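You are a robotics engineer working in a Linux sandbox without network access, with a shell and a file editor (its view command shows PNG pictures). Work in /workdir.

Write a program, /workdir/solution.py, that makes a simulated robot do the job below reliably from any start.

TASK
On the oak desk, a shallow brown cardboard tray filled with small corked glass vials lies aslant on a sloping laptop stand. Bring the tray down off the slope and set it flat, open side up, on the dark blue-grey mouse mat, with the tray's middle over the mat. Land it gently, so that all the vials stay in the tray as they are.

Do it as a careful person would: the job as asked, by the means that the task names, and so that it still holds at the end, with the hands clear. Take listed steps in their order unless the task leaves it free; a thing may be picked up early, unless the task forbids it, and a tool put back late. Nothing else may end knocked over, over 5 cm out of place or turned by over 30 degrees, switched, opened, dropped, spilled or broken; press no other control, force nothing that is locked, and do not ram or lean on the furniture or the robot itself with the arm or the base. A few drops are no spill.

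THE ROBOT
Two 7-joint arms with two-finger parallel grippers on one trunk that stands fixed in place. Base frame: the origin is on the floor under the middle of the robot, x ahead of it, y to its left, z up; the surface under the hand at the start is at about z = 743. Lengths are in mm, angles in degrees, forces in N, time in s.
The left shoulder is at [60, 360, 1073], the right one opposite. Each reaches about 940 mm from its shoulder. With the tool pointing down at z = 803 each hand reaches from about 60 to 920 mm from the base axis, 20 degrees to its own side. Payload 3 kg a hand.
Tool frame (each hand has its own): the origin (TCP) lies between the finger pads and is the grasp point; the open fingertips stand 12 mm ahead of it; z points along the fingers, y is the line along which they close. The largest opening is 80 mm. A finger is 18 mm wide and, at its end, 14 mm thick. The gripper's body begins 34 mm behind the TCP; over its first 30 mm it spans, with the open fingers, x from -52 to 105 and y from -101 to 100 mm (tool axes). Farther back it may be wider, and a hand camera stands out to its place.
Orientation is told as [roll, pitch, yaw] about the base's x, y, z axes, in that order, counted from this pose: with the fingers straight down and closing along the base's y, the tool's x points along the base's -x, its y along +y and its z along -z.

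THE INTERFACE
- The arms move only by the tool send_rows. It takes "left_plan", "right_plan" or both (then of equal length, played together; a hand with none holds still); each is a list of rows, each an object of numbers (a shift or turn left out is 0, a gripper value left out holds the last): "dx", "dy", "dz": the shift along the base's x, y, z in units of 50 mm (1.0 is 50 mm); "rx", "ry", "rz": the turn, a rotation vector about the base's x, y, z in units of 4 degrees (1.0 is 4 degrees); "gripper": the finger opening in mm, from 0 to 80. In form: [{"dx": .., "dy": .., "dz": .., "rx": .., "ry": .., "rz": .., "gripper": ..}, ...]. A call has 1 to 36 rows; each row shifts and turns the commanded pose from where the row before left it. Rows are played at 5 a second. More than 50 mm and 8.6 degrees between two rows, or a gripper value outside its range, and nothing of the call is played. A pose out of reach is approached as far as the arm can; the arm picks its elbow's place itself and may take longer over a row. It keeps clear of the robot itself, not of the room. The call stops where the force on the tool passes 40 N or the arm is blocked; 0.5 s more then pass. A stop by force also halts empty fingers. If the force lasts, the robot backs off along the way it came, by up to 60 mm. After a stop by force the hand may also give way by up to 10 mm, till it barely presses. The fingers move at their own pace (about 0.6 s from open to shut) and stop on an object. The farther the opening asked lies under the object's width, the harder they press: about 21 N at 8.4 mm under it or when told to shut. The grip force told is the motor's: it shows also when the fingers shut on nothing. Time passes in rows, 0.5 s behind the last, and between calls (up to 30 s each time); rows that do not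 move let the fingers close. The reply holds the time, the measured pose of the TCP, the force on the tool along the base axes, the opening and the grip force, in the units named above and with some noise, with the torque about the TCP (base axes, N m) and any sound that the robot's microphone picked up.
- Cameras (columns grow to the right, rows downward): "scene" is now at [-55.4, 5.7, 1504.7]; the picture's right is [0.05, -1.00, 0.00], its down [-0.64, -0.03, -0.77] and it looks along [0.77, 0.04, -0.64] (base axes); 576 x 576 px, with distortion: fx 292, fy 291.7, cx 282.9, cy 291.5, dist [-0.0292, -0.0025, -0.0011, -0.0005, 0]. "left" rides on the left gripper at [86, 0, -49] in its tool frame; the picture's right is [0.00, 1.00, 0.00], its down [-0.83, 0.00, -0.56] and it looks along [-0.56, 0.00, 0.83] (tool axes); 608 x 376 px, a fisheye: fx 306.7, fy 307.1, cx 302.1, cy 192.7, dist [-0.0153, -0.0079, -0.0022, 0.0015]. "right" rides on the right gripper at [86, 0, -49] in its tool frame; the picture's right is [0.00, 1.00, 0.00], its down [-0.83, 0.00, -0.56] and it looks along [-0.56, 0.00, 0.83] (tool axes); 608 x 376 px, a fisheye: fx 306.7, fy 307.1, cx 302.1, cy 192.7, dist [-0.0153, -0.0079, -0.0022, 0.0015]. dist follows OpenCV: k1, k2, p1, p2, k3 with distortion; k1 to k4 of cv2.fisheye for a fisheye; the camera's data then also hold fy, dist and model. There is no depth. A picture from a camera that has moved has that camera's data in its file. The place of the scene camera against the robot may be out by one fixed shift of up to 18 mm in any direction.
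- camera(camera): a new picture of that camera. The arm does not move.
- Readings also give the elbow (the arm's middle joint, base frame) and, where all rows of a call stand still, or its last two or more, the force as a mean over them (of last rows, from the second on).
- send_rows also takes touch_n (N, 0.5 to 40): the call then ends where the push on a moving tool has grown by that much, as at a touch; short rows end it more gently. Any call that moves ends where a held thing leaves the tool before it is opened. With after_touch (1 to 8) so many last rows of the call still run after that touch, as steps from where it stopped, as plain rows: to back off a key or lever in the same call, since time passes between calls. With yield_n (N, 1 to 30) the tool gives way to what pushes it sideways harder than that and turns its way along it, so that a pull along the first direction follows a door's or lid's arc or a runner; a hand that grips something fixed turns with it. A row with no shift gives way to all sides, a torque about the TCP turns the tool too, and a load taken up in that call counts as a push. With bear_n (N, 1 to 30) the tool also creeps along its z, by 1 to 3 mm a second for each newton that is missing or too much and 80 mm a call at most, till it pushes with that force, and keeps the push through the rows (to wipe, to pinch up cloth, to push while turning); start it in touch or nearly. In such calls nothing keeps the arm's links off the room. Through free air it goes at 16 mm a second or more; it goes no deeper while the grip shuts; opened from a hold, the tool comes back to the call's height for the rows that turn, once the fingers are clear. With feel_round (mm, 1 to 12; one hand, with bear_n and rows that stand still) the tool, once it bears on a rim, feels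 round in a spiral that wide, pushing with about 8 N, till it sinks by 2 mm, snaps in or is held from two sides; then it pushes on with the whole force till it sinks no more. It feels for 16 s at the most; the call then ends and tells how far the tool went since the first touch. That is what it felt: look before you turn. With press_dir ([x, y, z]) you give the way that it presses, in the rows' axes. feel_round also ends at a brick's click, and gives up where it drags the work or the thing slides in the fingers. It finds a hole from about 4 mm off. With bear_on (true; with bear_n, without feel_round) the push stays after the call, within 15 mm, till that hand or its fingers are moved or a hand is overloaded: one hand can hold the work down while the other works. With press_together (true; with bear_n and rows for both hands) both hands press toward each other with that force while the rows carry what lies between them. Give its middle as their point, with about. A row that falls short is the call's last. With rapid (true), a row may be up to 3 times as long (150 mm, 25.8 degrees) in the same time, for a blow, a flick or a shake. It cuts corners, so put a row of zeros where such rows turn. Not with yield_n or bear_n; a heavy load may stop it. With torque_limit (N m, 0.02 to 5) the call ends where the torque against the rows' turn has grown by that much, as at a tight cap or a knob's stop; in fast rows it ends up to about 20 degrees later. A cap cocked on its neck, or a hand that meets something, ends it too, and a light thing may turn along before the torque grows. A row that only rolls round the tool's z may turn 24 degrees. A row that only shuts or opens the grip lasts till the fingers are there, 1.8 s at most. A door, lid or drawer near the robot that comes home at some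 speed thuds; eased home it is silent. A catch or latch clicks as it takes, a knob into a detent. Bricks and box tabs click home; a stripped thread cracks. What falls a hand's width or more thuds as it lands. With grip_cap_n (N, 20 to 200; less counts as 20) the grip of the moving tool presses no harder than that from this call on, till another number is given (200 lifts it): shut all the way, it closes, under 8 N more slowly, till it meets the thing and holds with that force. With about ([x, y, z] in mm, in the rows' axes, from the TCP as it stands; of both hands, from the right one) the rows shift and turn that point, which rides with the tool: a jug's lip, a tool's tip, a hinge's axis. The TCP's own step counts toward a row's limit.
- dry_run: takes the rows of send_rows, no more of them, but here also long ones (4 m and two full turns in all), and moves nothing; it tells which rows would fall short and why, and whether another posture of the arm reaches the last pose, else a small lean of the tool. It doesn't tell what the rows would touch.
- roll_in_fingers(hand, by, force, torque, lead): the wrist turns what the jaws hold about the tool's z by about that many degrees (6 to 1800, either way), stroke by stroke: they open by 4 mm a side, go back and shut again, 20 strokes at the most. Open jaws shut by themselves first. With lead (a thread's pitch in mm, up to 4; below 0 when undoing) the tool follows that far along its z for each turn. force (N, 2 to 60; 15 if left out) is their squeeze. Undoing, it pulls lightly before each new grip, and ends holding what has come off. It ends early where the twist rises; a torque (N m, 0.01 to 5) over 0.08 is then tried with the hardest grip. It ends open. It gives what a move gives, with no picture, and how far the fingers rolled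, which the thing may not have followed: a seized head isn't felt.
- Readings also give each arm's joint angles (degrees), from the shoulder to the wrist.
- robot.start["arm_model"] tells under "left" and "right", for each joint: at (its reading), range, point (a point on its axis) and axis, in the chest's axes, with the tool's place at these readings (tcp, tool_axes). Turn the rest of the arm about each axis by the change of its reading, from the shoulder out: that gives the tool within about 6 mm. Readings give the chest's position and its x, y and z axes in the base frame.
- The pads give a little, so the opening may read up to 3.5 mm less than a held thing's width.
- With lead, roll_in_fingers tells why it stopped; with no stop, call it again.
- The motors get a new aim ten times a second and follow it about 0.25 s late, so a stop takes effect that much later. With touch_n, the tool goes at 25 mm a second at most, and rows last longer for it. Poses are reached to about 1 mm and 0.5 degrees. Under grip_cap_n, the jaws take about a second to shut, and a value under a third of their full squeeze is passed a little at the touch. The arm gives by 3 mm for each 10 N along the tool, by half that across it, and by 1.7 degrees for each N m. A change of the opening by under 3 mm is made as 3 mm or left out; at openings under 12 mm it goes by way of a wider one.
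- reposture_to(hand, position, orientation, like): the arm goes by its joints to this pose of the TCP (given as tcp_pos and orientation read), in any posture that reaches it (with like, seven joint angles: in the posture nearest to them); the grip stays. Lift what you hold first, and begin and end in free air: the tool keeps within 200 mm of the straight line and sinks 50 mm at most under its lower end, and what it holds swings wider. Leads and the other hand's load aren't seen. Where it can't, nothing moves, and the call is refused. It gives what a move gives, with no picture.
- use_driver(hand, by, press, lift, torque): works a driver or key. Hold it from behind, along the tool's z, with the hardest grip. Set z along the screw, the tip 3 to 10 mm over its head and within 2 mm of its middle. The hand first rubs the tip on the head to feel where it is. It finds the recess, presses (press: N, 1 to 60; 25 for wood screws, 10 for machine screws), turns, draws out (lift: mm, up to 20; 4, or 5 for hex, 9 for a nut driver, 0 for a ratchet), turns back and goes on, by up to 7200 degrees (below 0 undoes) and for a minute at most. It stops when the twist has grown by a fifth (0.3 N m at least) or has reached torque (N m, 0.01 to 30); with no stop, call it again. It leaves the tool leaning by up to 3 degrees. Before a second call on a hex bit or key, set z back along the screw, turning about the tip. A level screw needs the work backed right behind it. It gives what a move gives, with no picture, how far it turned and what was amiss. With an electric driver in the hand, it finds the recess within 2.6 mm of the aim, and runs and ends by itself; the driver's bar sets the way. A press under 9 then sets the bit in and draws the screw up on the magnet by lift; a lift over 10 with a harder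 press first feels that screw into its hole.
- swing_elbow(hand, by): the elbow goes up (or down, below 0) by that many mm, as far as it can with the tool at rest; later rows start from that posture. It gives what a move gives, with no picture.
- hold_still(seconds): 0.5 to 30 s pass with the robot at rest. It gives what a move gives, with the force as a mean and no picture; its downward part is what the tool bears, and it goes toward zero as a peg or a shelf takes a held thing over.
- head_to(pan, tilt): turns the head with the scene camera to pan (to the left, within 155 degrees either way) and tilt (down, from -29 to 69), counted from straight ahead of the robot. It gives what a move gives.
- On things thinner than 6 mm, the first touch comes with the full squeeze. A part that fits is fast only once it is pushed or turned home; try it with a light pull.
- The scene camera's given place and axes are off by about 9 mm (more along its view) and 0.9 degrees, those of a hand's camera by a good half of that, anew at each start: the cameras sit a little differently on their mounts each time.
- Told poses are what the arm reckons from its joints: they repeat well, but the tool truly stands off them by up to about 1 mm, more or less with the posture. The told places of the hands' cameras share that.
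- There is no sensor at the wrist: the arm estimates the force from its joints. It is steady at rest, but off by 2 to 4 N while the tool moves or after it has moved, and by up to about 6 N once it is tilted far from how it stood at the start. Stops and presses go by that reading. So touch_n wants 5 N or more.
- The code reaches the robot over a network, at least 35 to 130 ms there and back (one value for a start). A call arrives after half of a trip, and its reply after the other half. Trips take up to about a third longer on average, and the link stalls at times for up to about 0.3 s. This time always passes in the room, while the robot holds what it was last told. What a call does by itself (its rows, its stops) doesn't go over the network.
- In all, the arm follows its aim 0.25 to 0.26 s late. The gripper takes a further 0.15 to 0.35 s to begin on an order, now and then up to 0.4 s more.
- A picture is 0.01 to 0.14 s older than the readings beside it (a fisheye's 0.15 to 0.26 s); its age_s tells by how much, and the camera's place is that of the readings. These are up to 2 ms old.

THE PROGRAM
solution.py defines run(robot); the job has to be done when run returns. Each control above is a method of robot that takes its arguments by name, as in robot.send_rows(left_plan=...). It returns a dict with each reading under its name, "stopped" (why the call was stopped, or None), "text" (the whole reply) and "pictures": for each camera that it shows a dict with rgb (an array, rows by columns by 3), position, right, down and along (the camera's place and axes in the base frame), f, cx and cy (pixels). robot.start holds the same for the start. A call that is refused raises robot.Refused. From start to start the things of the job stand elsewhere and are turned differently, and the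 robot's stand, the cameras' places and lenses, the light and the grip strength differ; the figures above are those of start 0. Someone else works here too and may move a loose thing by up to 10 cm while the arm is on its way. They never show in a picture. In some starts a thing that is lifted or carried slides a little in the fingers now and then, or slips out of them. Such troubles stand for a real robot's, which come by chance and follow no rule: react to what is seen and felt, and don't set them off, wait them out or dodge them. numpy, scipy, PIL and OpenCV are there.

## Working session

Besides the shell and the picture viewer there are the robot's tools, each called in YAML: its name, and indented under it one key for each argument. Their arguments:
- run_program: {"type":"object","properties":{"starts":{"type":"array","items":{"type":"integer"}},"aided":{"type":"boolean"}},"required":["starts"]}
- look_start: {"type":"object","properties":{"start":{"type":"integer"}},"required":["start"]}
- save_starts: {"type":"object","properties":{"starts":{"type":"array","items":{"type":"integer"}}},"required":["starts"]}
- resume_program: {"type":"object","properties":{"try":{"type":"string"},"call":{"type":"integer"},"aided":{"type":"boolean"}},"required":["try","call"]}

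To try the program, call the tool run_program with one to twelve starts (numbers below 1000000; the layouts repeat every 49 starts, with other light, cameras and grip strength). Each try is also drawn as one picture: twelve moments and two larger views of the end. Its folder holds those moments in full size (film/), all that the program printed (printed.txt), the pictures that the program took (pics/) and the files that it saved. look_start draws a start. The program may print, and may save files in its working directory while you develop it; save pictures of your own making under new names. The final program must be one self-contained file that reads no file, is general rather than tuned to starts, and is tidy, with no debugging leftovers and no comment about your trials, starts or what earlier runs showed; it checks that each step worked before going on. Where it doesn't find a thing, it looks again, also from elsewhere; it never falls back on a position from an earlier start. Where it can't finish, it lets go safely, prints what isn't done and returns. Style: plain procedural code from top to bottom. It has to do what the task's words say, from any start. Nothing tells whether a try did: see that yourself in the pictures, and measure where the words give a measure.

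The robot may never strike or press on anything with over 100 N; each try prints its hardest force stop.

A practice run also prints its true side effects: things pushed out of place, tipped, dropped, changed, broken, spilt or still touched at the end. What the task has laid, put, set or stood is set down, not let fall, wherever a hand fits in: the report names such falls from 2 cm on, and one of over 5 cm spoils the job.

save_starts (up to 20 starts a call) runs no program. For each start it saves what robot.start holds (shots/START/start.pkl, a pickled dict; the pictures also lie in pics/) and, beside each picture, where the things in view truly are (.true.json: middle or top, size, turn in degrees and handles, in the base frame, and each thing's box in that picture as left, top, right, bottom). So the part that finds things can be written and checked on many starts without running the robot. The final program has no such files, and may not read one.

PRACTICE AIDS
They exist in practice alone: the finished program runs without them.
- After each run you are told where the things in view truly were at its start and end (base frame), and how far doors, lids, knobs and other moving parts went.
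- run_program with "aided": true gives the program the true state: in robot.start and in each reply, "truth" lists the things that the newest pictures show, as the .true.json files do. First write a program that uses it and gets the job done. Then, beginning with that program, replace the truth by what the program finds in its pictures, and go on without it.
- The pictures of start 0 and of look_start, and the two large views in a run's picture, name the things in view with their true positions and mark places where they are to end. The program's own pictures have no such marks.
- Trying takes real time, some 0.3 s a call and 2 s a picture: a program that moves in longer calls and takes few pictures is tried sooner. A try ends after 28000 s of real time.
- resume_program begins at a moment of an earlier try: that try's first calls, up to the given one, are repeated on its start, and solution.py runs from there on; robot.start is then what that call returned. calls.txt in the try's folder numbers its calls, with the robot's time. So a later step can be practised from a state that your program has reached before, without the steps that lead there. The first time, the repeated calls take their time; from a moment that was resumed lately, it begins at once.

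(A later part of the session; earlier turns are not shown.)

View /tmp/end_check.png

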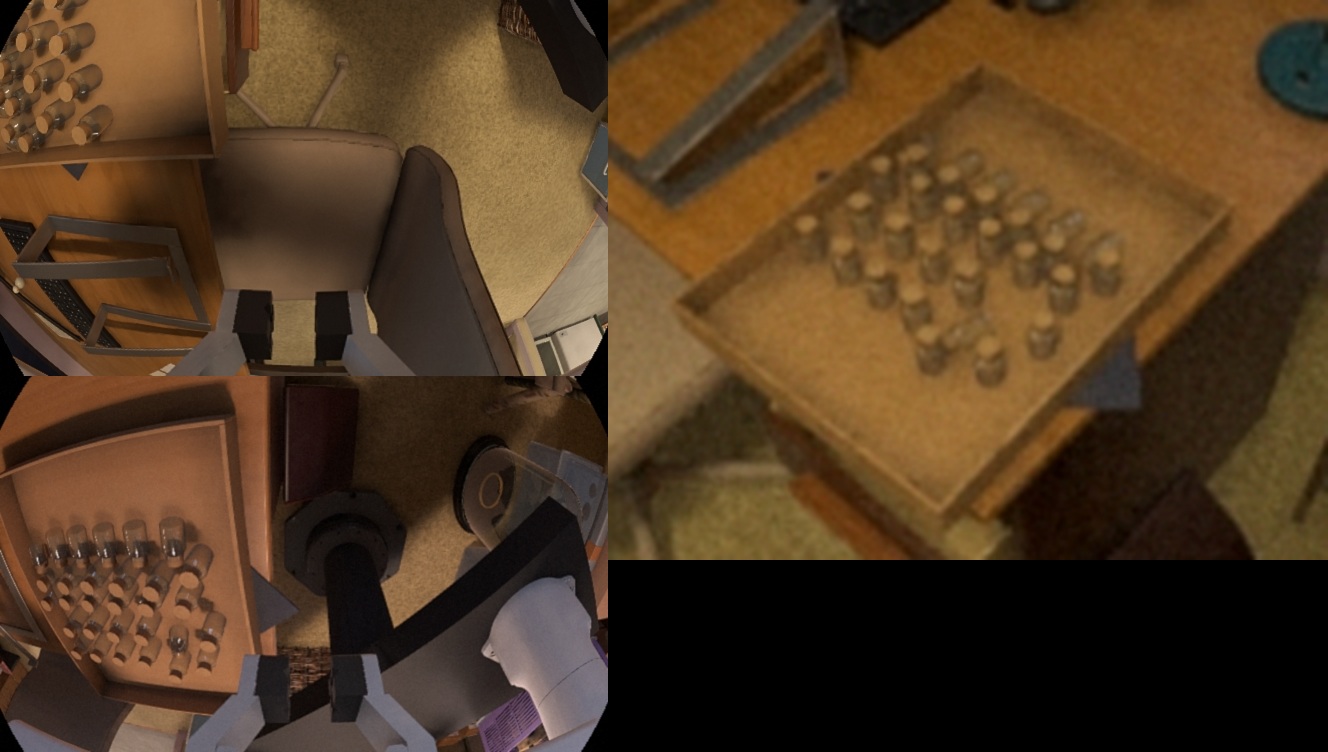

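run_program:
  starts: [980,981,985,986,987,988,989,990,991,1000,1001,1002]

```text
start 980: the program ran to its end; ended at 147 s after 79 calls; force stops 0; side effects: none; picture: runs/039_start980/film.png
truly, at the start (base frame, mm): cardboard tray middle [754.0, 336.0, 853.0], turned -129.0 degrees; mouse mat middle [628.0, 34.0, 744.0], turned -113.0 degrees; corked vial middle [607.0, 332.0, 828.0], turned -128.0 degrees; corked vial middle [637.0, 368.0, 828.0], turned -128.0 degrees; corked vial middle [666.0, 405.0, 828.0], turned -133.0 degrees; corked vial middle [648.0, 289.0, 838.0], turned -154.0 degrees; corked vial middle [676.0, 326.0, 838.0], turned -154.0 degrees; corked vial middle [693.0, 447.0, 827.0], turned -131.0 degrees; corked vial middle [704.0, 364.0, 838.0], turned -155.0 degrees; corked vial middle [716.0, 314.0, 845.0], turned -164.0 degrees; corked vial middle [736.0, 397.0, 838.0], turned -155.0 degrees; corked vial middle [726.0, 477.0, 828.0], turned -133.0 degrees; corked vial middle [713.0, 242.0, 867.0], turned -129.0 degrees; corked vial middle [753.0, 348.0, 846.0], turned -152.0 degrees; corked vial middle [762.0, 438.0, 837.0], turned -155.0 degrees; corked vial middle [734.0, 259.0, 854.0], turned -123.0 degrees
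truly, at the end (base frame, mm): cardboard tray middle [593.0, 22.0, 765.0], turned -128.0 degrees; mouse mat middle [628.0, 34.0, 744.0], turned -113.0 degrees
truly, parts that move: desk lamp lower arm turns from -30 (shut) to 20 (open) degrees: -0 at the start, -0 to -0 on the way, -0 at the end; desk lamp switch turns from 0 (shut) to 50 (open) degrees: -0 at the start, -0 to -0 on the way, -0 at the end
The tray lies flat on the mouse mat.

start 981: the program ran to its end; ended at 114 s after 59 calls; force stops 0; side effects: none; picture: runs/039_start981/film.png
truly, at the start (base frame, mm): cardboard tray middle [732.0, 203.0, 859.0], turned -134.0 degrees; mouse mat middle [505.0, -47.0, 749.0], turned 15.0 degrees; corked vial middle [657.0, 276.0, 834.0], turned -139.0 degrees; desk lamp shade middle [735.0, -385.0, 1062.0], turned to -0.0 degrees (shut -10.0, open 45.0); corked vial middle [613.0, 251.0, 832.0], turned -140.0 degrees; corked vial middle [701.0, 200.0, 860.0], turned -134.0 degrees; corked vial middle [690.0, 309.0, 835.0], turned -139.0 degrees; corked vial middle [734.0, 234.0, 860.0], turned -134.0 degrees; corked vial middle [599.0, 213.0, 835.0], turned -159.0 degrees; corked vial middle [668.0, 167.0, 860.0], turned -134.0 degrees; corked vial middle [767.0, 267.0, 860.0], turned -134.0 degrees; corked vial middle [724.0, 341.0, 835.0], turned -139.0 degrees; corked vial middle [636.0, 133.0, 860.0], turned -134.0 degrees; corked vial middle [748.0, 181.0, 869.0], turned -134.0 degrees; corked vial middle [715.0, 147.0, 869.0], turned -134.0 degrees; corked vial middle [781.0, 214.0, 869.0], turned -134.0 degrees
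truly, at the end (base frame, mm): cardboard tray middle [504.0, -47.0, 771.0], turned -134.0 degrees; mouse mat middle [505.0, -47.0, 749.0], turned 15.0 degrees; desk lamp upper arm middle [681.0, -469.0, 1118.0], turned to -0.0 degrees (shut -30.0, open 40.0)
truly, parts that move: desk lamp shade turns from -10 (shut) to 45 (open) degrees: -0 at the start, -0 to -0 on the way, -0 at the end; desk lamp upper arm turns from -30 (shut) to 40 (open) degrees: -0 at the start, -0 to -0 on the way, -0 at the end
The tray lies flat on the mouse mat.

start 985: the program ran to its end; ended at 210 s after 134 calls; force stops 0; side effects: vial tipped; vial tipped; vial was pushed out of place; vial was pushed out of place; vial was pushed out of place; vial was pushed out of place; picture: runs/039_start985/film.png
truly, at the start (base frame, mm): cardboard tray middle [874.0, 408.0, 864.0], turned -134.0 degrees; mouse mat middle [645.0, 55.0, 755.0], turned -37.0 degrees; corked vial middle [752.0, 402.0, 857.0], turned -135.0 degrees; corked vial middle [783.0, 348.0, 868.0], turned -134.0 degrees; corked vial middle [782.0, 432.0, 857.0], turned -133.0 degrees; corked vial middle [813.0, 378.0, 868.0], turned -134.0 degrees; corked vial middle [813.0, 461.0, 857.0], turned -135.0 degrees
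truly, at the end (base frame, mm): cardboard tray middle [742.0, 266.0, 846.0], turned -135.0 degrees; mouse mat middle [645.0, 55.0, 755.0], turned -37.0 degrees; corked vial middle [583.0, 268.0, 797.0], turned -134.0 degrees; desk lamp lower arm middle [823.0, -262.0, 939.0], turned to -0.0 degrees (shut -30.0, open 20.0); corked vial middle [607.0, 247.0, 798.0], turned -65.0 degrees; corked vial middle [531.0, 294.0, 788.0], turned -65.0 degrees; corked vial middle [547.0, 278.0, 788.0], turned -160.0 degrees; desk lamp shade middle [876.0, -180.0, 1068.0], turned to -0.0 degrees (shut -10.0, open 45.0); corked vial middle [563.0, 263.0, 788.0], turned -110.0 degrees; corked vial middle [623.0, 231.0, 798.0], turned -110.0 degrees; corked vial middle [579.0, 247.0, 788.0], turned -160.0 degrees; desk lamp switch middle [804.0, -201.0, 792.0], turned to -0.0 degrees (shut 0.0, open 50.0); corked vial middle [648.0, 231.0, 793.0], turned 23.0 degrees; corked vial middle [594.0, 232.0, 788.0], turned -160.0 degrees; corked vial middle [610.0, 216.0, 788.0], turned -110.0 degrees; corked vial middle [695.0, 207.0, 801.0], turned -3.0 degrees
truly, parts that move: desk lamp shade turns from -10 (shut) to 45 (open) degrees: -0 at the start, -0 to -0 on the way, -0 at the end; desk lamp upper arm turns from -30 (shut) to 40 (open) degrees: -0 at the start, -0 to -0 on the way, -0 at the end; desk lamp switch turns from 0 (shut) to 50 (open) degrees: -0 at the start, -0 to -0 on the way, -0 at the end; desk lamp lower arm turns from -30 (shut) to 20 (open) degrees: -0 at the start, -0 to -0 on the way, -0 at the end
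Trouble: a move was stopped: stopped in row 4 (left hand): the force on the tool changed by as much as was asked; the commanded pose now lies on the row's line, as far along as the tool got
Trouble: a move was stopped: stopped in row 5 (left hand): the force on the tool changed by as much as was asked; the commanded pose now lies on the row's line, as far along as the tool got
Trouble: a move was stopped: stopped in row 5 (left hand): the force on the tool changed by as much as was asked; the commanded pose now lies on the row's line, as far along as the tool got
Trouble: the right hand fell short
Trouble: the right hand fell short
Trouble: the right hand fell short
Trouble: the right hand fell short
Not done: the tray is not flat on the mouse mat.

start 986: the program ran to its end; ended at 130 s after 68 calls; force stops 0; side effects: none; picture: runs/039_start986/film.png
truly, at the start (base frame, mm): cardboard tray middle [976.0, -262.0, 863.0], turned -174.0 degrees; mouse mat middle [540.0, -297.0, 754.0], turned -91.0 degrees; desk lamp upper arm middle [503.0, -743.0, 1123.0], turned to -0.0 degrees (shut -30.0, open 40.0); desk lamp shade middle [599.0, -713.0, 1067.0], turned to -0.0 degrees (shut -10.0, open 45.0); desk lamp lower arm middle [506.0, -743.0, 938.0], turned to -0.0 degrees (shut -30.0, open 20.0); desk lamp switch middle [530.0, -684.0, 790.0], turned to -0.0 degrees (shut 0.0, open 50.0); wide monitor power button middle [716.0, -681.0, 869.0], slid to -0.0 (shut 0.0, open 3.0); inkjet printer power button middle [308.0, -777.0, 818.0], slid to -0.0 (shut 0.0, open 3.0)
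truly, at the end (base frame, mm): cardboard tray middle [539.0, -300.0, 776.0], turned -175.0 degrees; desk lamp upper arm middle [503.0, -743.0, 1123.0], turned to -0.0 degrees (shut -30.0, open 40.0); desk lamp shade middle [599.0, -713.0, 1067.0], turned to -0.0 degrees (shut -10.0, open 45.0)
truly, parts that move: desk lamp upper arm turns from -30 (shut) to 40 (open) degrees: -0 at the start, -0 to -0 on the way, -0 at the end; desk lamp shade turns from -10 (shut) to 45 (open) degrees: -0 at the start, -0 to -0 on the way, -0 at the end; desk lamp lower arm turns from -30 (shut) to 20 (open) degrees: -0 at the start, -0 to -0 on the way, -0 at the end; desk lamp switch turns from 0 (shut) to 50 (open) degrees: -0 at the start, -0 to -0 on the way, -0 at the end; wide monitor power button slides from 0 (shut) to 3 (open) mm: -0 at the start, -0 to -0 on the way, -0 at the end; inkjet printer power button slides from 0 (shut) to 3 (open) mm: -0 at the start, -0 to -0 on the way, -0 at the end
The tray lies flat on the mouse mat.

start 987: the program ran to its end; ended at 230 s after 106 calls; force stops 0; side effects: vial was pushed out of place; picture: runs/039_start987/film.png
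truly, at the start (base frame, mm): cardboard tray middle [942.0, -251.0, 856.0], turned -174.0 degrees; mouse mat middle [520.0, -303.0, 747.0], turned -11.0 degrees; desk lamp shade middle [568.0, -705.0, 1059.0], turned to -0.0 degrees (shut -10.0, open 45.0); desk lamp upper arm middle [473.0, -735.0, 1115.0], turned to -0.0 degrees (shut -30.0, open 40.0); desk lamp lower arm middle [475.0, -735.0, 930.0], turned to -0.0 degrees (shut -30.0, open 20.0); desk lamp switch middle [499.0, -676.0, 783.0], turned to -0.0 degrees (shut 0.0, open 50.0); wide monitor power button middle [685.0, -672.0, 861.0], slid to -0.0 (shut 0.0, open 3.0); corked vial middle [805.0, -305.0, 858.0], turned -141.0 degrees; corked vial middle [832.0, -186.0, 851.0], turned -176.0 degrees
truly, at the end (base frame, mm): cardboard tray middle [520.0, -305.0, 768.0], turned -154.0 degrees; mouse mat middle [520.0, -303.0, 747.0], turned -11.0 degrees; desk lamp upper arm middle [473.0, -735.0, 1115.0], turned to -0.0 degrees (shut -30.0, open 40.0); desk lamp shade middle [568.0, -705.0, 1059.0], turned to -0.0 degrees (shut -10.0, open 45.0)
truly, parts that move: desk lamp shade turns from -10 (shut) to 45 (open) degrees: -0 at the start, -0 to -0 on the way, -0 at the end; desk lamp upper arm turns from -30 (shut) to 40 (open) degrees: -0 at the start, -0 to -0 on the way, -0 at the end; desk lamp lower arm turns from -30 (shut) to 20 (open) degrees: -0 at the start, -0 to -0 on the way, -0 at the end; desk lamp switch turns from 0 (shut) to 50 (open) degrees: -0 at the start, -0 to -0 on the way, -0 at the end; wide monitor power button slides from 0 (shut) to 3 (open) mm: -0 at the start, -0 to -0 on the way, -0 at the end
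Trouble: the right hand did not get the wall
Trouble: the right hand did not get the wall
The tray lies flat on the mouse mat.

start 988: the program ran to its end; ended at 152 s after 84 calls; force stops 0; side effects: none; picture: runs/039_start988/film.png
truly, at the start (base frame, mm): cardboard tray middle [766.0, 302.0, 861.0], turned -132.0 degrees; mouse mat middle [519.0, -20.0, 751.0], turned 163.0 degrees; corked vial middle [621.0, 300.0, 835.0], turned -138.0 degrees; corked vial middle [652.0, 337.0, 835.0], turned -138.0 degrees; corked vial middle [670.0, 225.0, 864.0], turned -132.0 degrees; corked vial middle [683.0, 363.0, 836.0], turned -127.0 degrees; corked vial middle [702.0, 261.0, 864.0], turned -132.0 degrees; corked vial middle [735.0, 297.0, 864.0], turned -132.0 degrees; corked vial middle [718.0, 208.0, 873.0], turned -132.0 degrees; corked vial middle [724.0, 409.0, 836.0], turned -147.0 degrees; corked vial middle [750.0, 244.0, 873.0], turned -132.0 degrees; corked vial middle [767.0, 333.0, 864.0], turned -132.0 degrees; desk lamp shade middle [796.0, -286.0, 1063.0], turned to -0.0 degrees (shut -10.0, open 45.0); corked vial middle [737.0, 165.0, 880.0], turned -129.0 degrees; corked vial middle [783.0, 280.0, 873.0], turned -132.0 degrees; desk lamp lower arm middle [747.0, -370.0, 934.0], turned to -0.0 degrees (shut -30.0, open 20.0)
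truly, at the end (base frame, mm): cardboard tray middle [521.0, -18.0, 773.0], turned -131.0 degrees; mouse mat middle [519.0, -20.0, 751.0], turned 163.0 degrees; desk lamp upper arm middle [745.0, -372.0, 1119.0], turned to -0.0 degrees (shut -30.0, open 40.0)
truly, parts that move: desk lamp shade turns from -10 (shut) to 45 (open) degrees: -0 at the start, -0 to -0 on the way, -0 at the end; desk lamp lower arm turns from -30 (shut) to 20 (open) degrees: -0 at the start, -0 to -0 on the way, -0 at the end; desk lamp upper arm turns from -30 (shut) to 40 (open) degrees: -0 at the start, -0 to -0 on the way, -0 at the end
The tray lies flat on the mouse mat.

start 989: the program ran to its end; ended at 129 s after 65 calls; force stops 0; side effects: none; picture: runs/039_start989/film.png
truly, at the start (base frame, mm): cardboard tray middle [692.0, 295.0, 851.0], turned -129.0 degrees; mouse mat middle [432.0, 28.0, 741.0], turned 129.0 degrees; corked vial middle [544.0, 289.0, 826.0], turned -133.0 degrees; corked vial middle [668.0, 158.0, 871.0], turned -120.0 degrees; corked vial middle [575.0, 326.0, 826.0], turned -133.0 degrees; corked vial middle [703.0, 162.0, 862.0], turned -136.0 degrees; corked vial middle [606.0, 363.0, 826.0], turned -133.0 degrees; corked vial middle [650.0, 198.0, 864.0], turned -128.0 degrees; desk lamp shade middle [753.0, -289.0, 1054.0], turned to -0.0 degrees (shut -10.0, open 45.0); corked vial middle [635.0, 401.0, 826.0], turned -133.0 degrees; corked vial middle [600.0, 214.0, 856.0], turned -128.0 degrees; corked vial middle [630.0, 252.0, 856.0], turned -128.0 degrees; corked vial middle [735.0, 200.0, 863.0], turned -134.0 degrees; corked vial middle [666.0, 217.0, 851.0], turned -121.0 degrees; wide monitor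 power button middle [811.0, -183.0, 856.0], slid to -0.0 (shut 0.0, open 3.0); corked vial middle [660.0, 290.0, 856.0], turned -128.0 degrees
truly, at the end (base frame, mm): cardboard tray middle [451.0, 2.0, 764.0], turned -138.0 degrees; desk lamp upper arm middle [708.0, -379.0, 1110.0], turned to -0.0 degrees (shut -30.0, open 40.0)
truly, parts that move: desk lamp shade turns from -10 (shut) to 45 (open) degrees: -0 at the start, -0 to -0 on the way, -0 at the end; wide monitor power button slides from 0 (shut) to 3 (open) mm: -0 at the start, -0 to -0 on the way, -0 at the end; desk lamp upper arm turns from -30 (shut) to 40 (open) degrees: -0 at the start, -0 to -0 on the way, -0 at the end
The tray lies flat on the mouse mat.

start 990: the program ran to its end; ended at 134 s after 72 calls; force stops 0; side effects: none; picture: runs/039_start990/film.png
truly, at the start (base frame, mm): cardboard tray middle [728.0, 169.0, 852.0], turned -94.0 degrees; mouse mat middle [753.0, -184.0, 744.0], turned 4.0 degrees; corked vial middle [655.0, 259.0, 844.0], turned -93.0 degrees; corked vial middle [658.0, 303.0, 844.0], turned -93.0 degrees; corked vial middle [651.0, 215.0, 844.0], turned -93.0 degrees; corked vial middle [714.0, 281.0, 854.0], turned -94.0 degrees; corked vial middle [711.0, 237.0, 854.0], turned -94.0 degrees; corked vial middle [707.0, 193.0, 854.0], turned -94.0 degrees; corked vial middle [648.0, 170.0, 844.0], turned -93.0 degrees; corked vial middle [765.0, 251.0, 864.0], turned -94.0 degrees; corked vial middle [768.0, 295.0, 864.0], turned -94.0 degrees; corked vial middle [761.0, 206.0, 864.0], turned -94.0 degrees; corked vial middle [704.0, 148.0, 854.0], turned -94.0 degrees; corked vial middle [645.0, 126.0, 844.0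], turned -93.0 degrees; corked vial middle [805.0, 276.0, 871.0], turned -76.0 degrees; corked vial middle [801.0, 232.0, 871.0], turned -76.0 degrees
truly, at the end (base frame, mm): cardboard tray middle [754.0, -181.0, 764.0], turned -94.0 degrees
The tray lies flat on the mouse mat.

start 991: the program ran to its end; ended at 139 s after 75 calls; force stops 0; side effects: none; picture: runs/039_start991/film.png
truly, at the start (base frame, mm): cardboard tray middle [905.0, 391.0, 857.0], turned -136.0 degrees; mouse mat middle [753.0, 55.0, 747.0], turned -45.0 degrees; desk lamp upper arm middle [836.0, -280.0, 1116.0], turned to -0.0 degrees (shut -30.0, open 40.0); desk lamp lower arm middle [837.0, -278.0, 931.0], turned to -0.0 degrees (shut -30.0, open 20.0); desk lamp shade middle [892.0, -197.0, 1060.0], turned to -0.0 degrees (shut -10.0, open 45.0); desk lamp switch middle [820.0, -217.0, 783.0], turned to -0.0 degrees (shut 0.0, open 50.0)
truly, at the end (base frame, mm): cardboard tray middle [724.0, 40.0, 769.0], turned -140.0 degrees
truly, parts that move: desk lamp upper arm turns from -30 (shut) to 40 (open) degrees: -0 at the start, -0 to -0 on the way, -0 at the end; desk lamp lower arm turns from -30 (shut) to 20 (open) degrees: -0 at the start, -0 to -0 on the way, -0 at the end; desk lamp shade turns from -10 (shut) to 45 (open) degrees: -0 at the start, -0 to -0 on the way, -0 at the end; desk lamp switch turns from 0 (shut) to 50 (open) degrees: -0 at the start, -0 to -0 on the way, -0 at the end; inkjet printer power button slides from 0 (shut) to 3 (open) mm: -0 at the start, -0 to -0 on the way, -0 at the end
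The tray lies flat on the mouse mat.

start 1000: the program ran to its end; ended at 122 s after 63 calls; force stops 0; side effects: none; picture: runs/039_start1000/film.png
truly, at the start (base frame, mm): cardboard tray middle [968.0, -298.0, 866.0], turned -176.0 degrees; mouse mat middle [555.0, -346.0, 756.0], turned 6.0 degrees; desk lamp shade middle [580.0, -740.0, 1069.0], turned to -0.0 degrees (shut -10.0, open 45.0); desk lamp lower arm middle [486.0, -767.0, 939.0], turned to -0.0 degrees (shut -30.0, open 20.0); desk lamp upper arm middle [483.0, -767.0, 1124.0], turned to -0.0 degrees (shut -30.0, open 40.0); desk lamp switch middle [512.0, -709.0, 792.0], turned to -0.0 degrees (shut 0.0, open 50.0); desk lamp middle [516.0, -765.0, 779.0], turned -176.0 degrees; inkjet printer power button middle [288.0, -797.0, 819.0], slid to -0.0 (shut 0.0, open 3.0); inkjet printer print button middle [291.0, -846.0, 819.0], slid to -0.0 (shut 0.0, open 3.0)
truly, at the end (base frame, mm): cardboard tray middle [553.0, -348.0, 778.0], turned -176.0 degrees; desk lamp upper arm middle [483.0, -767.0, 1124.0], turned to -0.0 degrees (shut -30.0, open 40.0)
truly, parts that move: desk lamp shade turns from -10 (shut) to 45 (open) degrees: -0 at the start, -0 to -0 on the way, -0 at the end; desk lamp lower arm turns from -30 (shut) to 20 (open) degrees: -0 at the start, -0 to -0 on the way, -0 at the end; desk lamp upper arm turns from -30 (shut) to 40 (open) degrees: -0 at the start, -0 to -0 on the way, -0 at the end; desk lamp switch turns from 0 (shut) to 50 (open) degrees: -0 at the start, -0 to -0 on the way, -0 at the end; inkjet printer power button slides from 0 (shut) to 3 (open) mm: -0 at the start, -0 to -0 on the way, -0 at the end; inkjet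 printer print button slides from 0 (shut) to 3 (open) mm: -0 at the start, -0 to -0 on the way, -0 at the end
The tray lies flat on the mouse mat.

start 1001: the program ran to its end; ended at 170 s after 87 calls; force stops 0; side effects: none; picture: runs/039_start1001/film.png
truly, at the start (base frame, mm): cardboard tray middle [881.0, 340.0, 866.0], turned -138.0 degrees; mouse mat middle [597.0, 45.0, 756.0], turned 57.0 degrees; desk lamp shade middle [847.0, -248.0, 1069.0], turned to -0.0 degrees (shut -10.0, open 45.0); corked vial middle [765.0, 333.0, 860.0], turned -138.0 degrees; corked vial middle [797.0, 362.0, 860.0], turned -138.0 degrees; desk lamp upper arm middle [788.0, -328.0, 1125.0], turned to -0.0 degrees (shut -30.0, open 40.0); corked vial middle [788.0, 282.0, 869.0], turned -138.0 degrees; corked vial middle [829.0, 390.0, 860.0], turned -138.0 degrees; corked vial middle [819.0, 311.0, 869.0], turned -138.0 degrees; desk lamp lower arm middle [790.0, -327.0, 940.0], turned to -0.0 degrees (shut -30.0, open 20.0); corked vial middle [851.0, 340.0, 869.0], turned -138.0 degrees; corked vial middle [861.0, 419.0, 860.0], turned -138.0 degrees; corked vial middle [832.0, 258.0, 878.0], turned -138.0 degrees; corked vial middle [883.0, 369.0, 869.0], turned -138.0 degrees; corked vial middle [864.0, 287.0, 878.0], turned -138.0 degrees; wide monitor power button middle [922.0, -152.0, 871.0], slid to -0.0 (shut 0.0, open 3.0)
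truly, at the end (base frame, mm): cardboard tray middle [597.0, 44.0, 778.0], turned -135.0 degrees
truly, parts that move: desk lamp shade turns from -10 (shut) to 45 (open) degrees: -0 at the start, -0 to -0 on the way, -0 at the end; desk lamp upper arm turns from -30 (shut) to 40 (open) degrees: -0 at the start, -0 to -0 on the way, -0 at the end; desk lamp lower arm turns from -30 (shut) to 20 (open) degrees: -0 at the start, -0 to -0 on the way, -0 at the end; wide monitor power button slides from 0 (shut) to 3 (open) mm: -0 at the start, -0 to -0 on the way, -0 at the end
The tray lies flat on the mouse mat.

start 1002: the program ran to its end; ended at 153 s after 77 calls; force stops 0; side effects: none; picture: runs/039_start1002/film.png
truly, at the start (base frame, mm): cardboard tray middle [839.0, 350.0, 849.0], turned -134.0 degrees; mouse mat middle [627.0, 53.0, 741.0], turned -114.0 degrees; corked vial middle [715.0, 330.0, 842.0], turned -134.0 degrees; corked vial middle [740.0, 279.0, 851.0], turned -134.0 degrees; corked vial middle [748.0, 365.0, 842.0], turned -135.0 degrees; corked vial middle [773.0, 313.0, 851.0], turned -134.0 degrees; corked vial middle [782.0, 398.0, 842.0], turned -134.0 degrees; corked vial middle [789.0, 258.0, 860.0], turned -134.0 degrees; corked vial middle [807.0, 347.0, 851.0], turned -134.0 degrees; corked vial middle [823.0, 292.0, 860.0], turned -134.0 degrees; corked vial middle [805.0, 212.0, 868.0], turned -132.0 degrees; corked vial middle [814.0, 433.0, 842.0], turned -134.0 degrees; corked vial middle [840.0, 382.0, 851.0], turned -134.0 degrees; corked vial middle [838.0, 250.0, 868.0], turned -134.0 degrees; corked vial middle [856.0, 326.0, 860.0], turned -134.0 degrees; desk lamp shade middle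 [843.0, -238.0, 1054.0], turned to -0.0 degrees (shut -10.0, open 45.0)
truly, at the end (base frame, mm): cardboard tray middle [628.0, 54.0, 762.0], turned -134.0 degrees
truly, parts that move: desk lamp shade turns from -10 (shut) to 45 (open) degrees: -0 at the start, -0 to -0 on the way, -0 at the end; desk lamp lower arm turns from -30 (shut) to 20 (open) degrees: -0 at the start, -0 to -0 on the way, -0 at the end; desk lamp switch turns from 0 (shut) to 50 (open) degrees: -0 at the start, -0 to -0 on the way, -0 at the end
The tray lies flat on the mouse mat.
```

View /workdir/runs/039_start985/film.png

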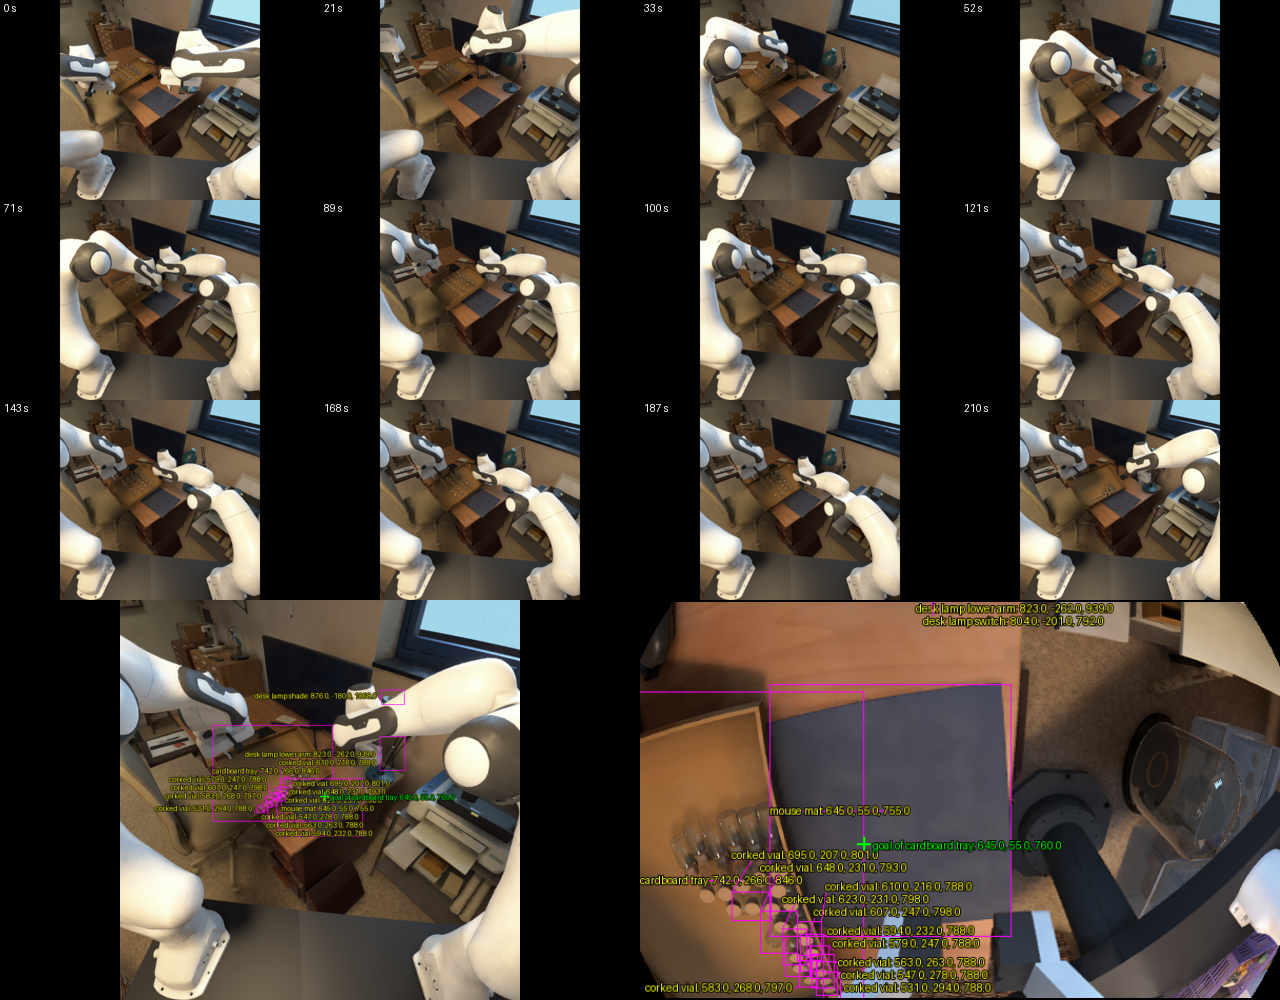

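```bash
cd /workdir && cut -c1-220 runs/039_start985/calls.txt; ls runs/039_start985/pics | grep png | tr '\n' ' '; ls; ls exp
```

```text
1 3.8 s send_rows
2 4.9 s head_to
3 4.9 s camera
4 11.7 s send_rows
5 11.7 s camera
6 15.9 s send_rows
7 21.4 s send_rows
8 21.5 s camera
9 26.6 s send_rows
10 32.8 s send_rows
11 32.9 s camera
12 35.0 s send_rows
13 35.0 s camera
14 38.2 s send_rows
15 39.4 s send_rows
16 40.9 s send_rows
17 42.6 s send_rows
18 43.9 s send_rows
19 51.7 s send_rows
20 58.3 s send_rows
21 58.3 s camera
22 61.6 s send_rows
23 61.7 s camera
24 65.1 s send_rows
25 66.2 s send_rows
26 68.0 s send_rows
27 69.3 s send_rows
28 71.0 s send_rows
29 72.0 s send_rows
30 73.4 s send_rows
31 74.2 s send_rows
32 75.2 s send_rows
33 76.7 s send_rows
34 78.1 s send_rows
35 79.3 s send_rows
36 81.5 s send_rows
37 83.5 s send_rows
38 88.6 s send_rows
39 88.7 s camera
40 90.9 s send_rows
41 91.0 s camera
42 92.8 s send_rows
43 93.6 s send_rows
44 95.0 s send_rows
45 97.0 s send_rows
46 98.4 s send_rows
47 98.5 s camera
48 100.5 s send_rows
49 100.5 s camera
50 102.5 s send_rows
51 103.3 s send_rows
52 104.7 s send_rows
53 106.7 s send_rows
54 108.5 s send_rows
55 108.6 s camera
56 110.6 s send_rows
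57 110.7 s camera
58 112.7 s send_rows
59 113.5 s send_rows
60 115.1 s send_rows
61 117.0 s send_rows
62 118.4 s send_rows
63 120.8 s send_rows
64 122.2 s send_rows
65 123.7 s send_rows
66 125.4 s send_rows
67 126.9 s send_rows
68 128.3 s send_rows
69 129.6 s send_rows
70 131.0 s send_rows
71 132.2 s send_rows
72 133.3 s send_rows
73 134.5 s send_rows
74 135.7 s send_rows
75 136.9 s send_rows
76 138.1 s send_rows
77 139.3 s send_rows
78 140.6 s send_rows
79 141.8 s send_rows
80 143.0 s send_rows
81 144.2 s send_rows
82 145.3 s send_rows
83 146.5 s send_rows
84 147.7 s send_rows
85 148.9 s send_rows
86 150.1 s send_rows
87 151.3 s send_rows
88 152.4 s send_rows
89 153.6 s send_rows
90 154.8 s send_rows
91 156.0 s send_rows
92 157.2 s send_rows
93 158.4 s send_rows
94 159.6 s send_rows
95 160.7 s send_rows
96 161.9 s send_rows
97 163.1 s send_rows
98 164.3 s send_rows
99 165.5 s send_rows
100 166.8 s send_rows
101 168.2 s send_rows
102 169.3 s send_rows
103 170.5 s send_rows
104 171.7 s send_rows
105 172.9 s send_rows
106 174.1 s send_rows
107 175.3 s send_rows
108 176.4 s send_rows
109 177.6 s send_rows
110 178.8 s send_rows
111 180.0 s send_rows
112 181.2 s send_rows
113 182.4 s send_rows
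114 183.6 s send_rows
115 184.7 s send_rows
116 185.9 s send_rows
117 187.1 s send_rows
118 188.3 s send_rows
119 189.5 s send_rows
120 190.7 s send_rows
121 191.8 s send_rows
122 193.0 s send_rows
123 194.2 s send_rows
124 195.4 s send_rows
125 196.6 s send_rows
126 197.8 s send_rows
127 199.0 s send_rows
128 200.2 s send_rows
129 201.3 s send_rows
130 202.5 s send_rows
131 203.7 s send_rows
132 205.2 s send_rows
133 207.3 s send_rows
134 209.7 s send_rows
000_left.png 000_right.png 000_scene.png 003_scene.png 006_left.png 010_right.png 015_left.png 017_left.png 029_right.png 031_right.png 052_left.png 054_left.png 061_left.png 064_left.png 071_left.png 073_left.png NOTES.md
__pycache__
ang.py
build.sh
dev_tail.py
dv.py
exp
hack1.py
hack2.py
hack3.py
ld.py
lean.py
main.py
mont.py
perc.py
pics
runs
shots
solution.py
stand.py
start0
summ.py
t1.py
t2.py
t3.py
t4.py
t5.py
t6.py
t7.py
t8.py
top.py
v_.py
vials.py
vis.py
watch.py
watch2.py
aided1.py
common.py
main_012.py
main_017.py
main_023.py
main_026.py
main_027.py
main_032.py
pinchtest.py
pulltest.py
scan_tail.py
touch_tail.py
watch_tail.py
```

```bash
cd /workdir; echo ------; cat build.sh; echo ------; cat dev_tail.py; echo -----; cat mont.py; echo ----; cat ld.py; echo; cat runs/039_start985/pics/054_left.json
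```

```text
------
#!/bin/sh
cd /workdir; cat main.py dev_tail.py > solution.py; python -m py_compile solution.py
------


# ======================================================== development logging
import pickle, time, traceback
_LOG = []; _TR = {}
np.set_printoptions(precision=1, suppress=True, linewidth=200)
class _Spy:
    def __init__(s, r): s.r = r; s.start = r.start; s.Refused = r.Refused; s.note(r.start)
    def note(s, q):
        if q.get('truth'):
            _TR['all'] = q['truth']; _TR.update({t['name']: t for t in q['truth']})
    def __getattr__(s, k):
        f = getattr(s.r, k)
        def g(*a, **kw):
            q = f(*a, **kw)
            if isinstance(q, dict): s.note(q)
            return q
        return g
def _err():
    t = _TR.get('cardboard tray'); m = _TR.get('mouse mat'); x = world['x']
    if not t: return ''
    c, T = tray_pose(x); d = (c - T[:, 2] * x[8] / 2 - t['centre']) @ T
    return 'e%s y%.0f s%s m%s' % (np.round(d).astype(int), (x[5] - t['yaw'] + 180) % 360 - 180, np.round(x[SIZE] - t['size']).astype(int), np.round(x[9:12] - m['centre'] - UP * 1.5).astype(int) if m else '')
def _true(tr):
    t = [t for t in tr if t['name'] == 'cardboard tray']
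    if not t: return None
    t = t[0]; V = np.array([v['centre'] for v in tr if v['name'] == 'corked vial' and v['tilt'] < 45])
    T = euler([10.2 if t['tilt'] > 5 else 0, 0, t['yaw']])
    if len(V) > 8:
        n = np.linalg.svd(V - V.mean(0))[2][2]; n *= np.sign(n[2]); a = np.cross(T[:, 2], n); T = turn(np.degrees(a)) @ T
    return t['centre'] + T[:, 2] * t['size'][2] / 2, T, np.array(t['size'])
def _griperr(x, tcp, tr):
    if not _true(tr): return ''
    c, T = tray_pose(x); q = (tcp - c) @ T; c0, T0, s0 = _true(tr); side = x[6] / 2 - q[0] < q[1] + x[7] / 2
    p = (c + T @ ([(x[6] - x[WALL]) / 2, q[1], 0] if side else [q[0], (x[WALL] - x[7]) / 2, 0]) - c0) @ T0
    return np.array([p[0] - s0[0] / 2 + 2 if side else -p[1] - s0[1] / 2 + 2, p[2]])
_picture = picture
def picture(robot, camera):
    p = _picture(robot, camera)
    _LOG.append(dict({k: v for k, v in p.items() if k not in ('tones', 'red')}, truth=_TR.get('all'), t=now['t'], x=world['x'].copy() if 'x' in world else None, cov=world.get('cov'), holding=dict(holding)))
    return p
_Q = []
_fit = fit
def fit(*a):
    r = _fit(*a); _Q.append(r); return r
_OUT = []
def _say(*a): _OUT.append(' '.join(map(str, a)))
def _wrap(name, after):
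    f = globals()[name]
    def g(*a, **kw):
        _Q.clear()
        try: r = f(*a, **kw)
        except Trouble as e:
            _say('!', name, 't%.0f' % now['t'], e, [['%.2f' % quality([s]) for s in q[2]['tray']] for q in _Q]); raise
        _say(name, 't%.0f' % now['t'], after(r, *a)); return r
    globals()[name] = g
_wrap('look', lambda r, *a: '%s %s %s' % (r, _err() if r else '', ' '.join('/'.join('%d' % (100 * quality([s])) for s in q[2]['tray']) for q in _Q)))
_wrap('track', lambda r, *a: '%s g%s w%.2f q%.2f sides %s tilt %s' % (_err(), _griperr(world['x'], a[0][-1]['tool'][0], _TR.get('all') or []), world['x'][WALL], quality(_Q[-1][2]['tray']), [[round(float(s.mean()), 1) if len(s) > 2 else '-' for s in p] for p in _Q[-1][2]['tray']], world['x'][3:5]))
_wrap('track_mat', lambda r, *a: '%s %s' % (_err(), [round(float(sum(s.sum() for p in q[2]['mat'] for s in p))) for q in _Q]))
_wrap('take', lambda r, robot, hand, *a: '%s %s o%.1f/%.0f F%s' % (hand, [v if isinstance(v, str) else int(v) for v in holding[hand]], now[hand + '_opening'], now[hand + '_grasp_force'], np.array(now[hand + '_ft_force'])))
_wrap('pull_for', lambda r, *a: np.linalg.norm(r).round())
_wrap('landing', lambda r, *a: '%s spin %d' % (((r[0] - world['x'][9:12]) @ turn(UP * world['start'][5]))[:2], r[1]))
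_wrap('feel_down', lambda r, *a: [(round(float(now[h + '_tcp_pos'][2] - world['x'][11] - world['x'][8] + BITE), 1), round(now[h + '_ft_force'][2]), round(now[h + '_joint angles'][3])) for h in holding])
def _init(s, msg):
    Exception.__init__(s, msg)
    _say('!!', 't%.0f' % now['t'], msg[:60], [f.name for f in traceback.extract_stack()[-7:-1] if f.name != 'g'], repr(now.get('text'))[:900])
Trouble.__init__ = _init
_run = run
def run(robot):
    spy = _Spy(robot); t = time.time(); first = dict(_TR)
    try: _run(spy)
    except Exception: _say(traceback.format_exc()); print(traceback.format_exc()[-300:])
    finally:
        _LOG.append(dict(camera='none', start={k: v for k, v in robot.start.items()}, x=world.get('x')))
        pickle.dump(_LOG, open('log.pkl', 'wb')); open('dev.txt', 'w').write('\n'.join(_OUT) + '\n')
-----
import sys
from PIL import Image
sc=float(sys.argv[1]); nc=int(sys.argv[2]); fs=sys.argv[3:]
ims=[Image.open(f).convert('RGB') for f in fs]; ims=[i.resize((int(i.width*sc),int(i.height*sc)),Image.LANCZOS) for i in ims]
w=max(i.width for i in ims); h=max(i.height for i in ims)
W=Image.new('RGB',(w*nc,h*((len(ims)+nc-1)//nc)))
for k,i in enumerate(ims): W.paste(i,(w*(k%nc),h*(k//nc)))
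W.save('/tmp/a.png')
----
import pickle, json, numpy as np
def load(s): return pickle.load(open(f'/workdir/shots/{s}/start.pkl','rb'))
def truth(s):
    out=[]
    for c in ['scene','left','right']:
        for t in json.load(open(f'/workdir/shots/{s}/pics/000_{c}.true.json'))['things']:
            if not any(o['name']==t['name'] and o['centre']==t['centre'] for o in out): out.append(t)
    return out

{"position": [670.4, 327.2, 956.8], "right": [-0.7281, 0.6715, -0.1378], "down": [0.5333, 0.6812, 0.5014], "along": [0.4307, 0.2916, -0.8541], "f": 306.7, "cx": 302.1, "cy": 192.7, "fy": 307.1, "dist": [-0.0153, -0.0079, -0.0022, 0.0015], "model": "fisheye", "age_s": 0.242}
```

```bash
cd /workdir && python -c "
from PIL import Image
d='runs/039_start985/pics/'
o=Image.new('RGB',(1216,376*3))
for i,n in enumerate(['052','054','061','064','071','073']):
    o.paste(Image.open(d+n+'_left.png'),(608*(i%2),376*(i//2)))
o.save('/tmp/l985.png')"
```

```text
(no output)
```

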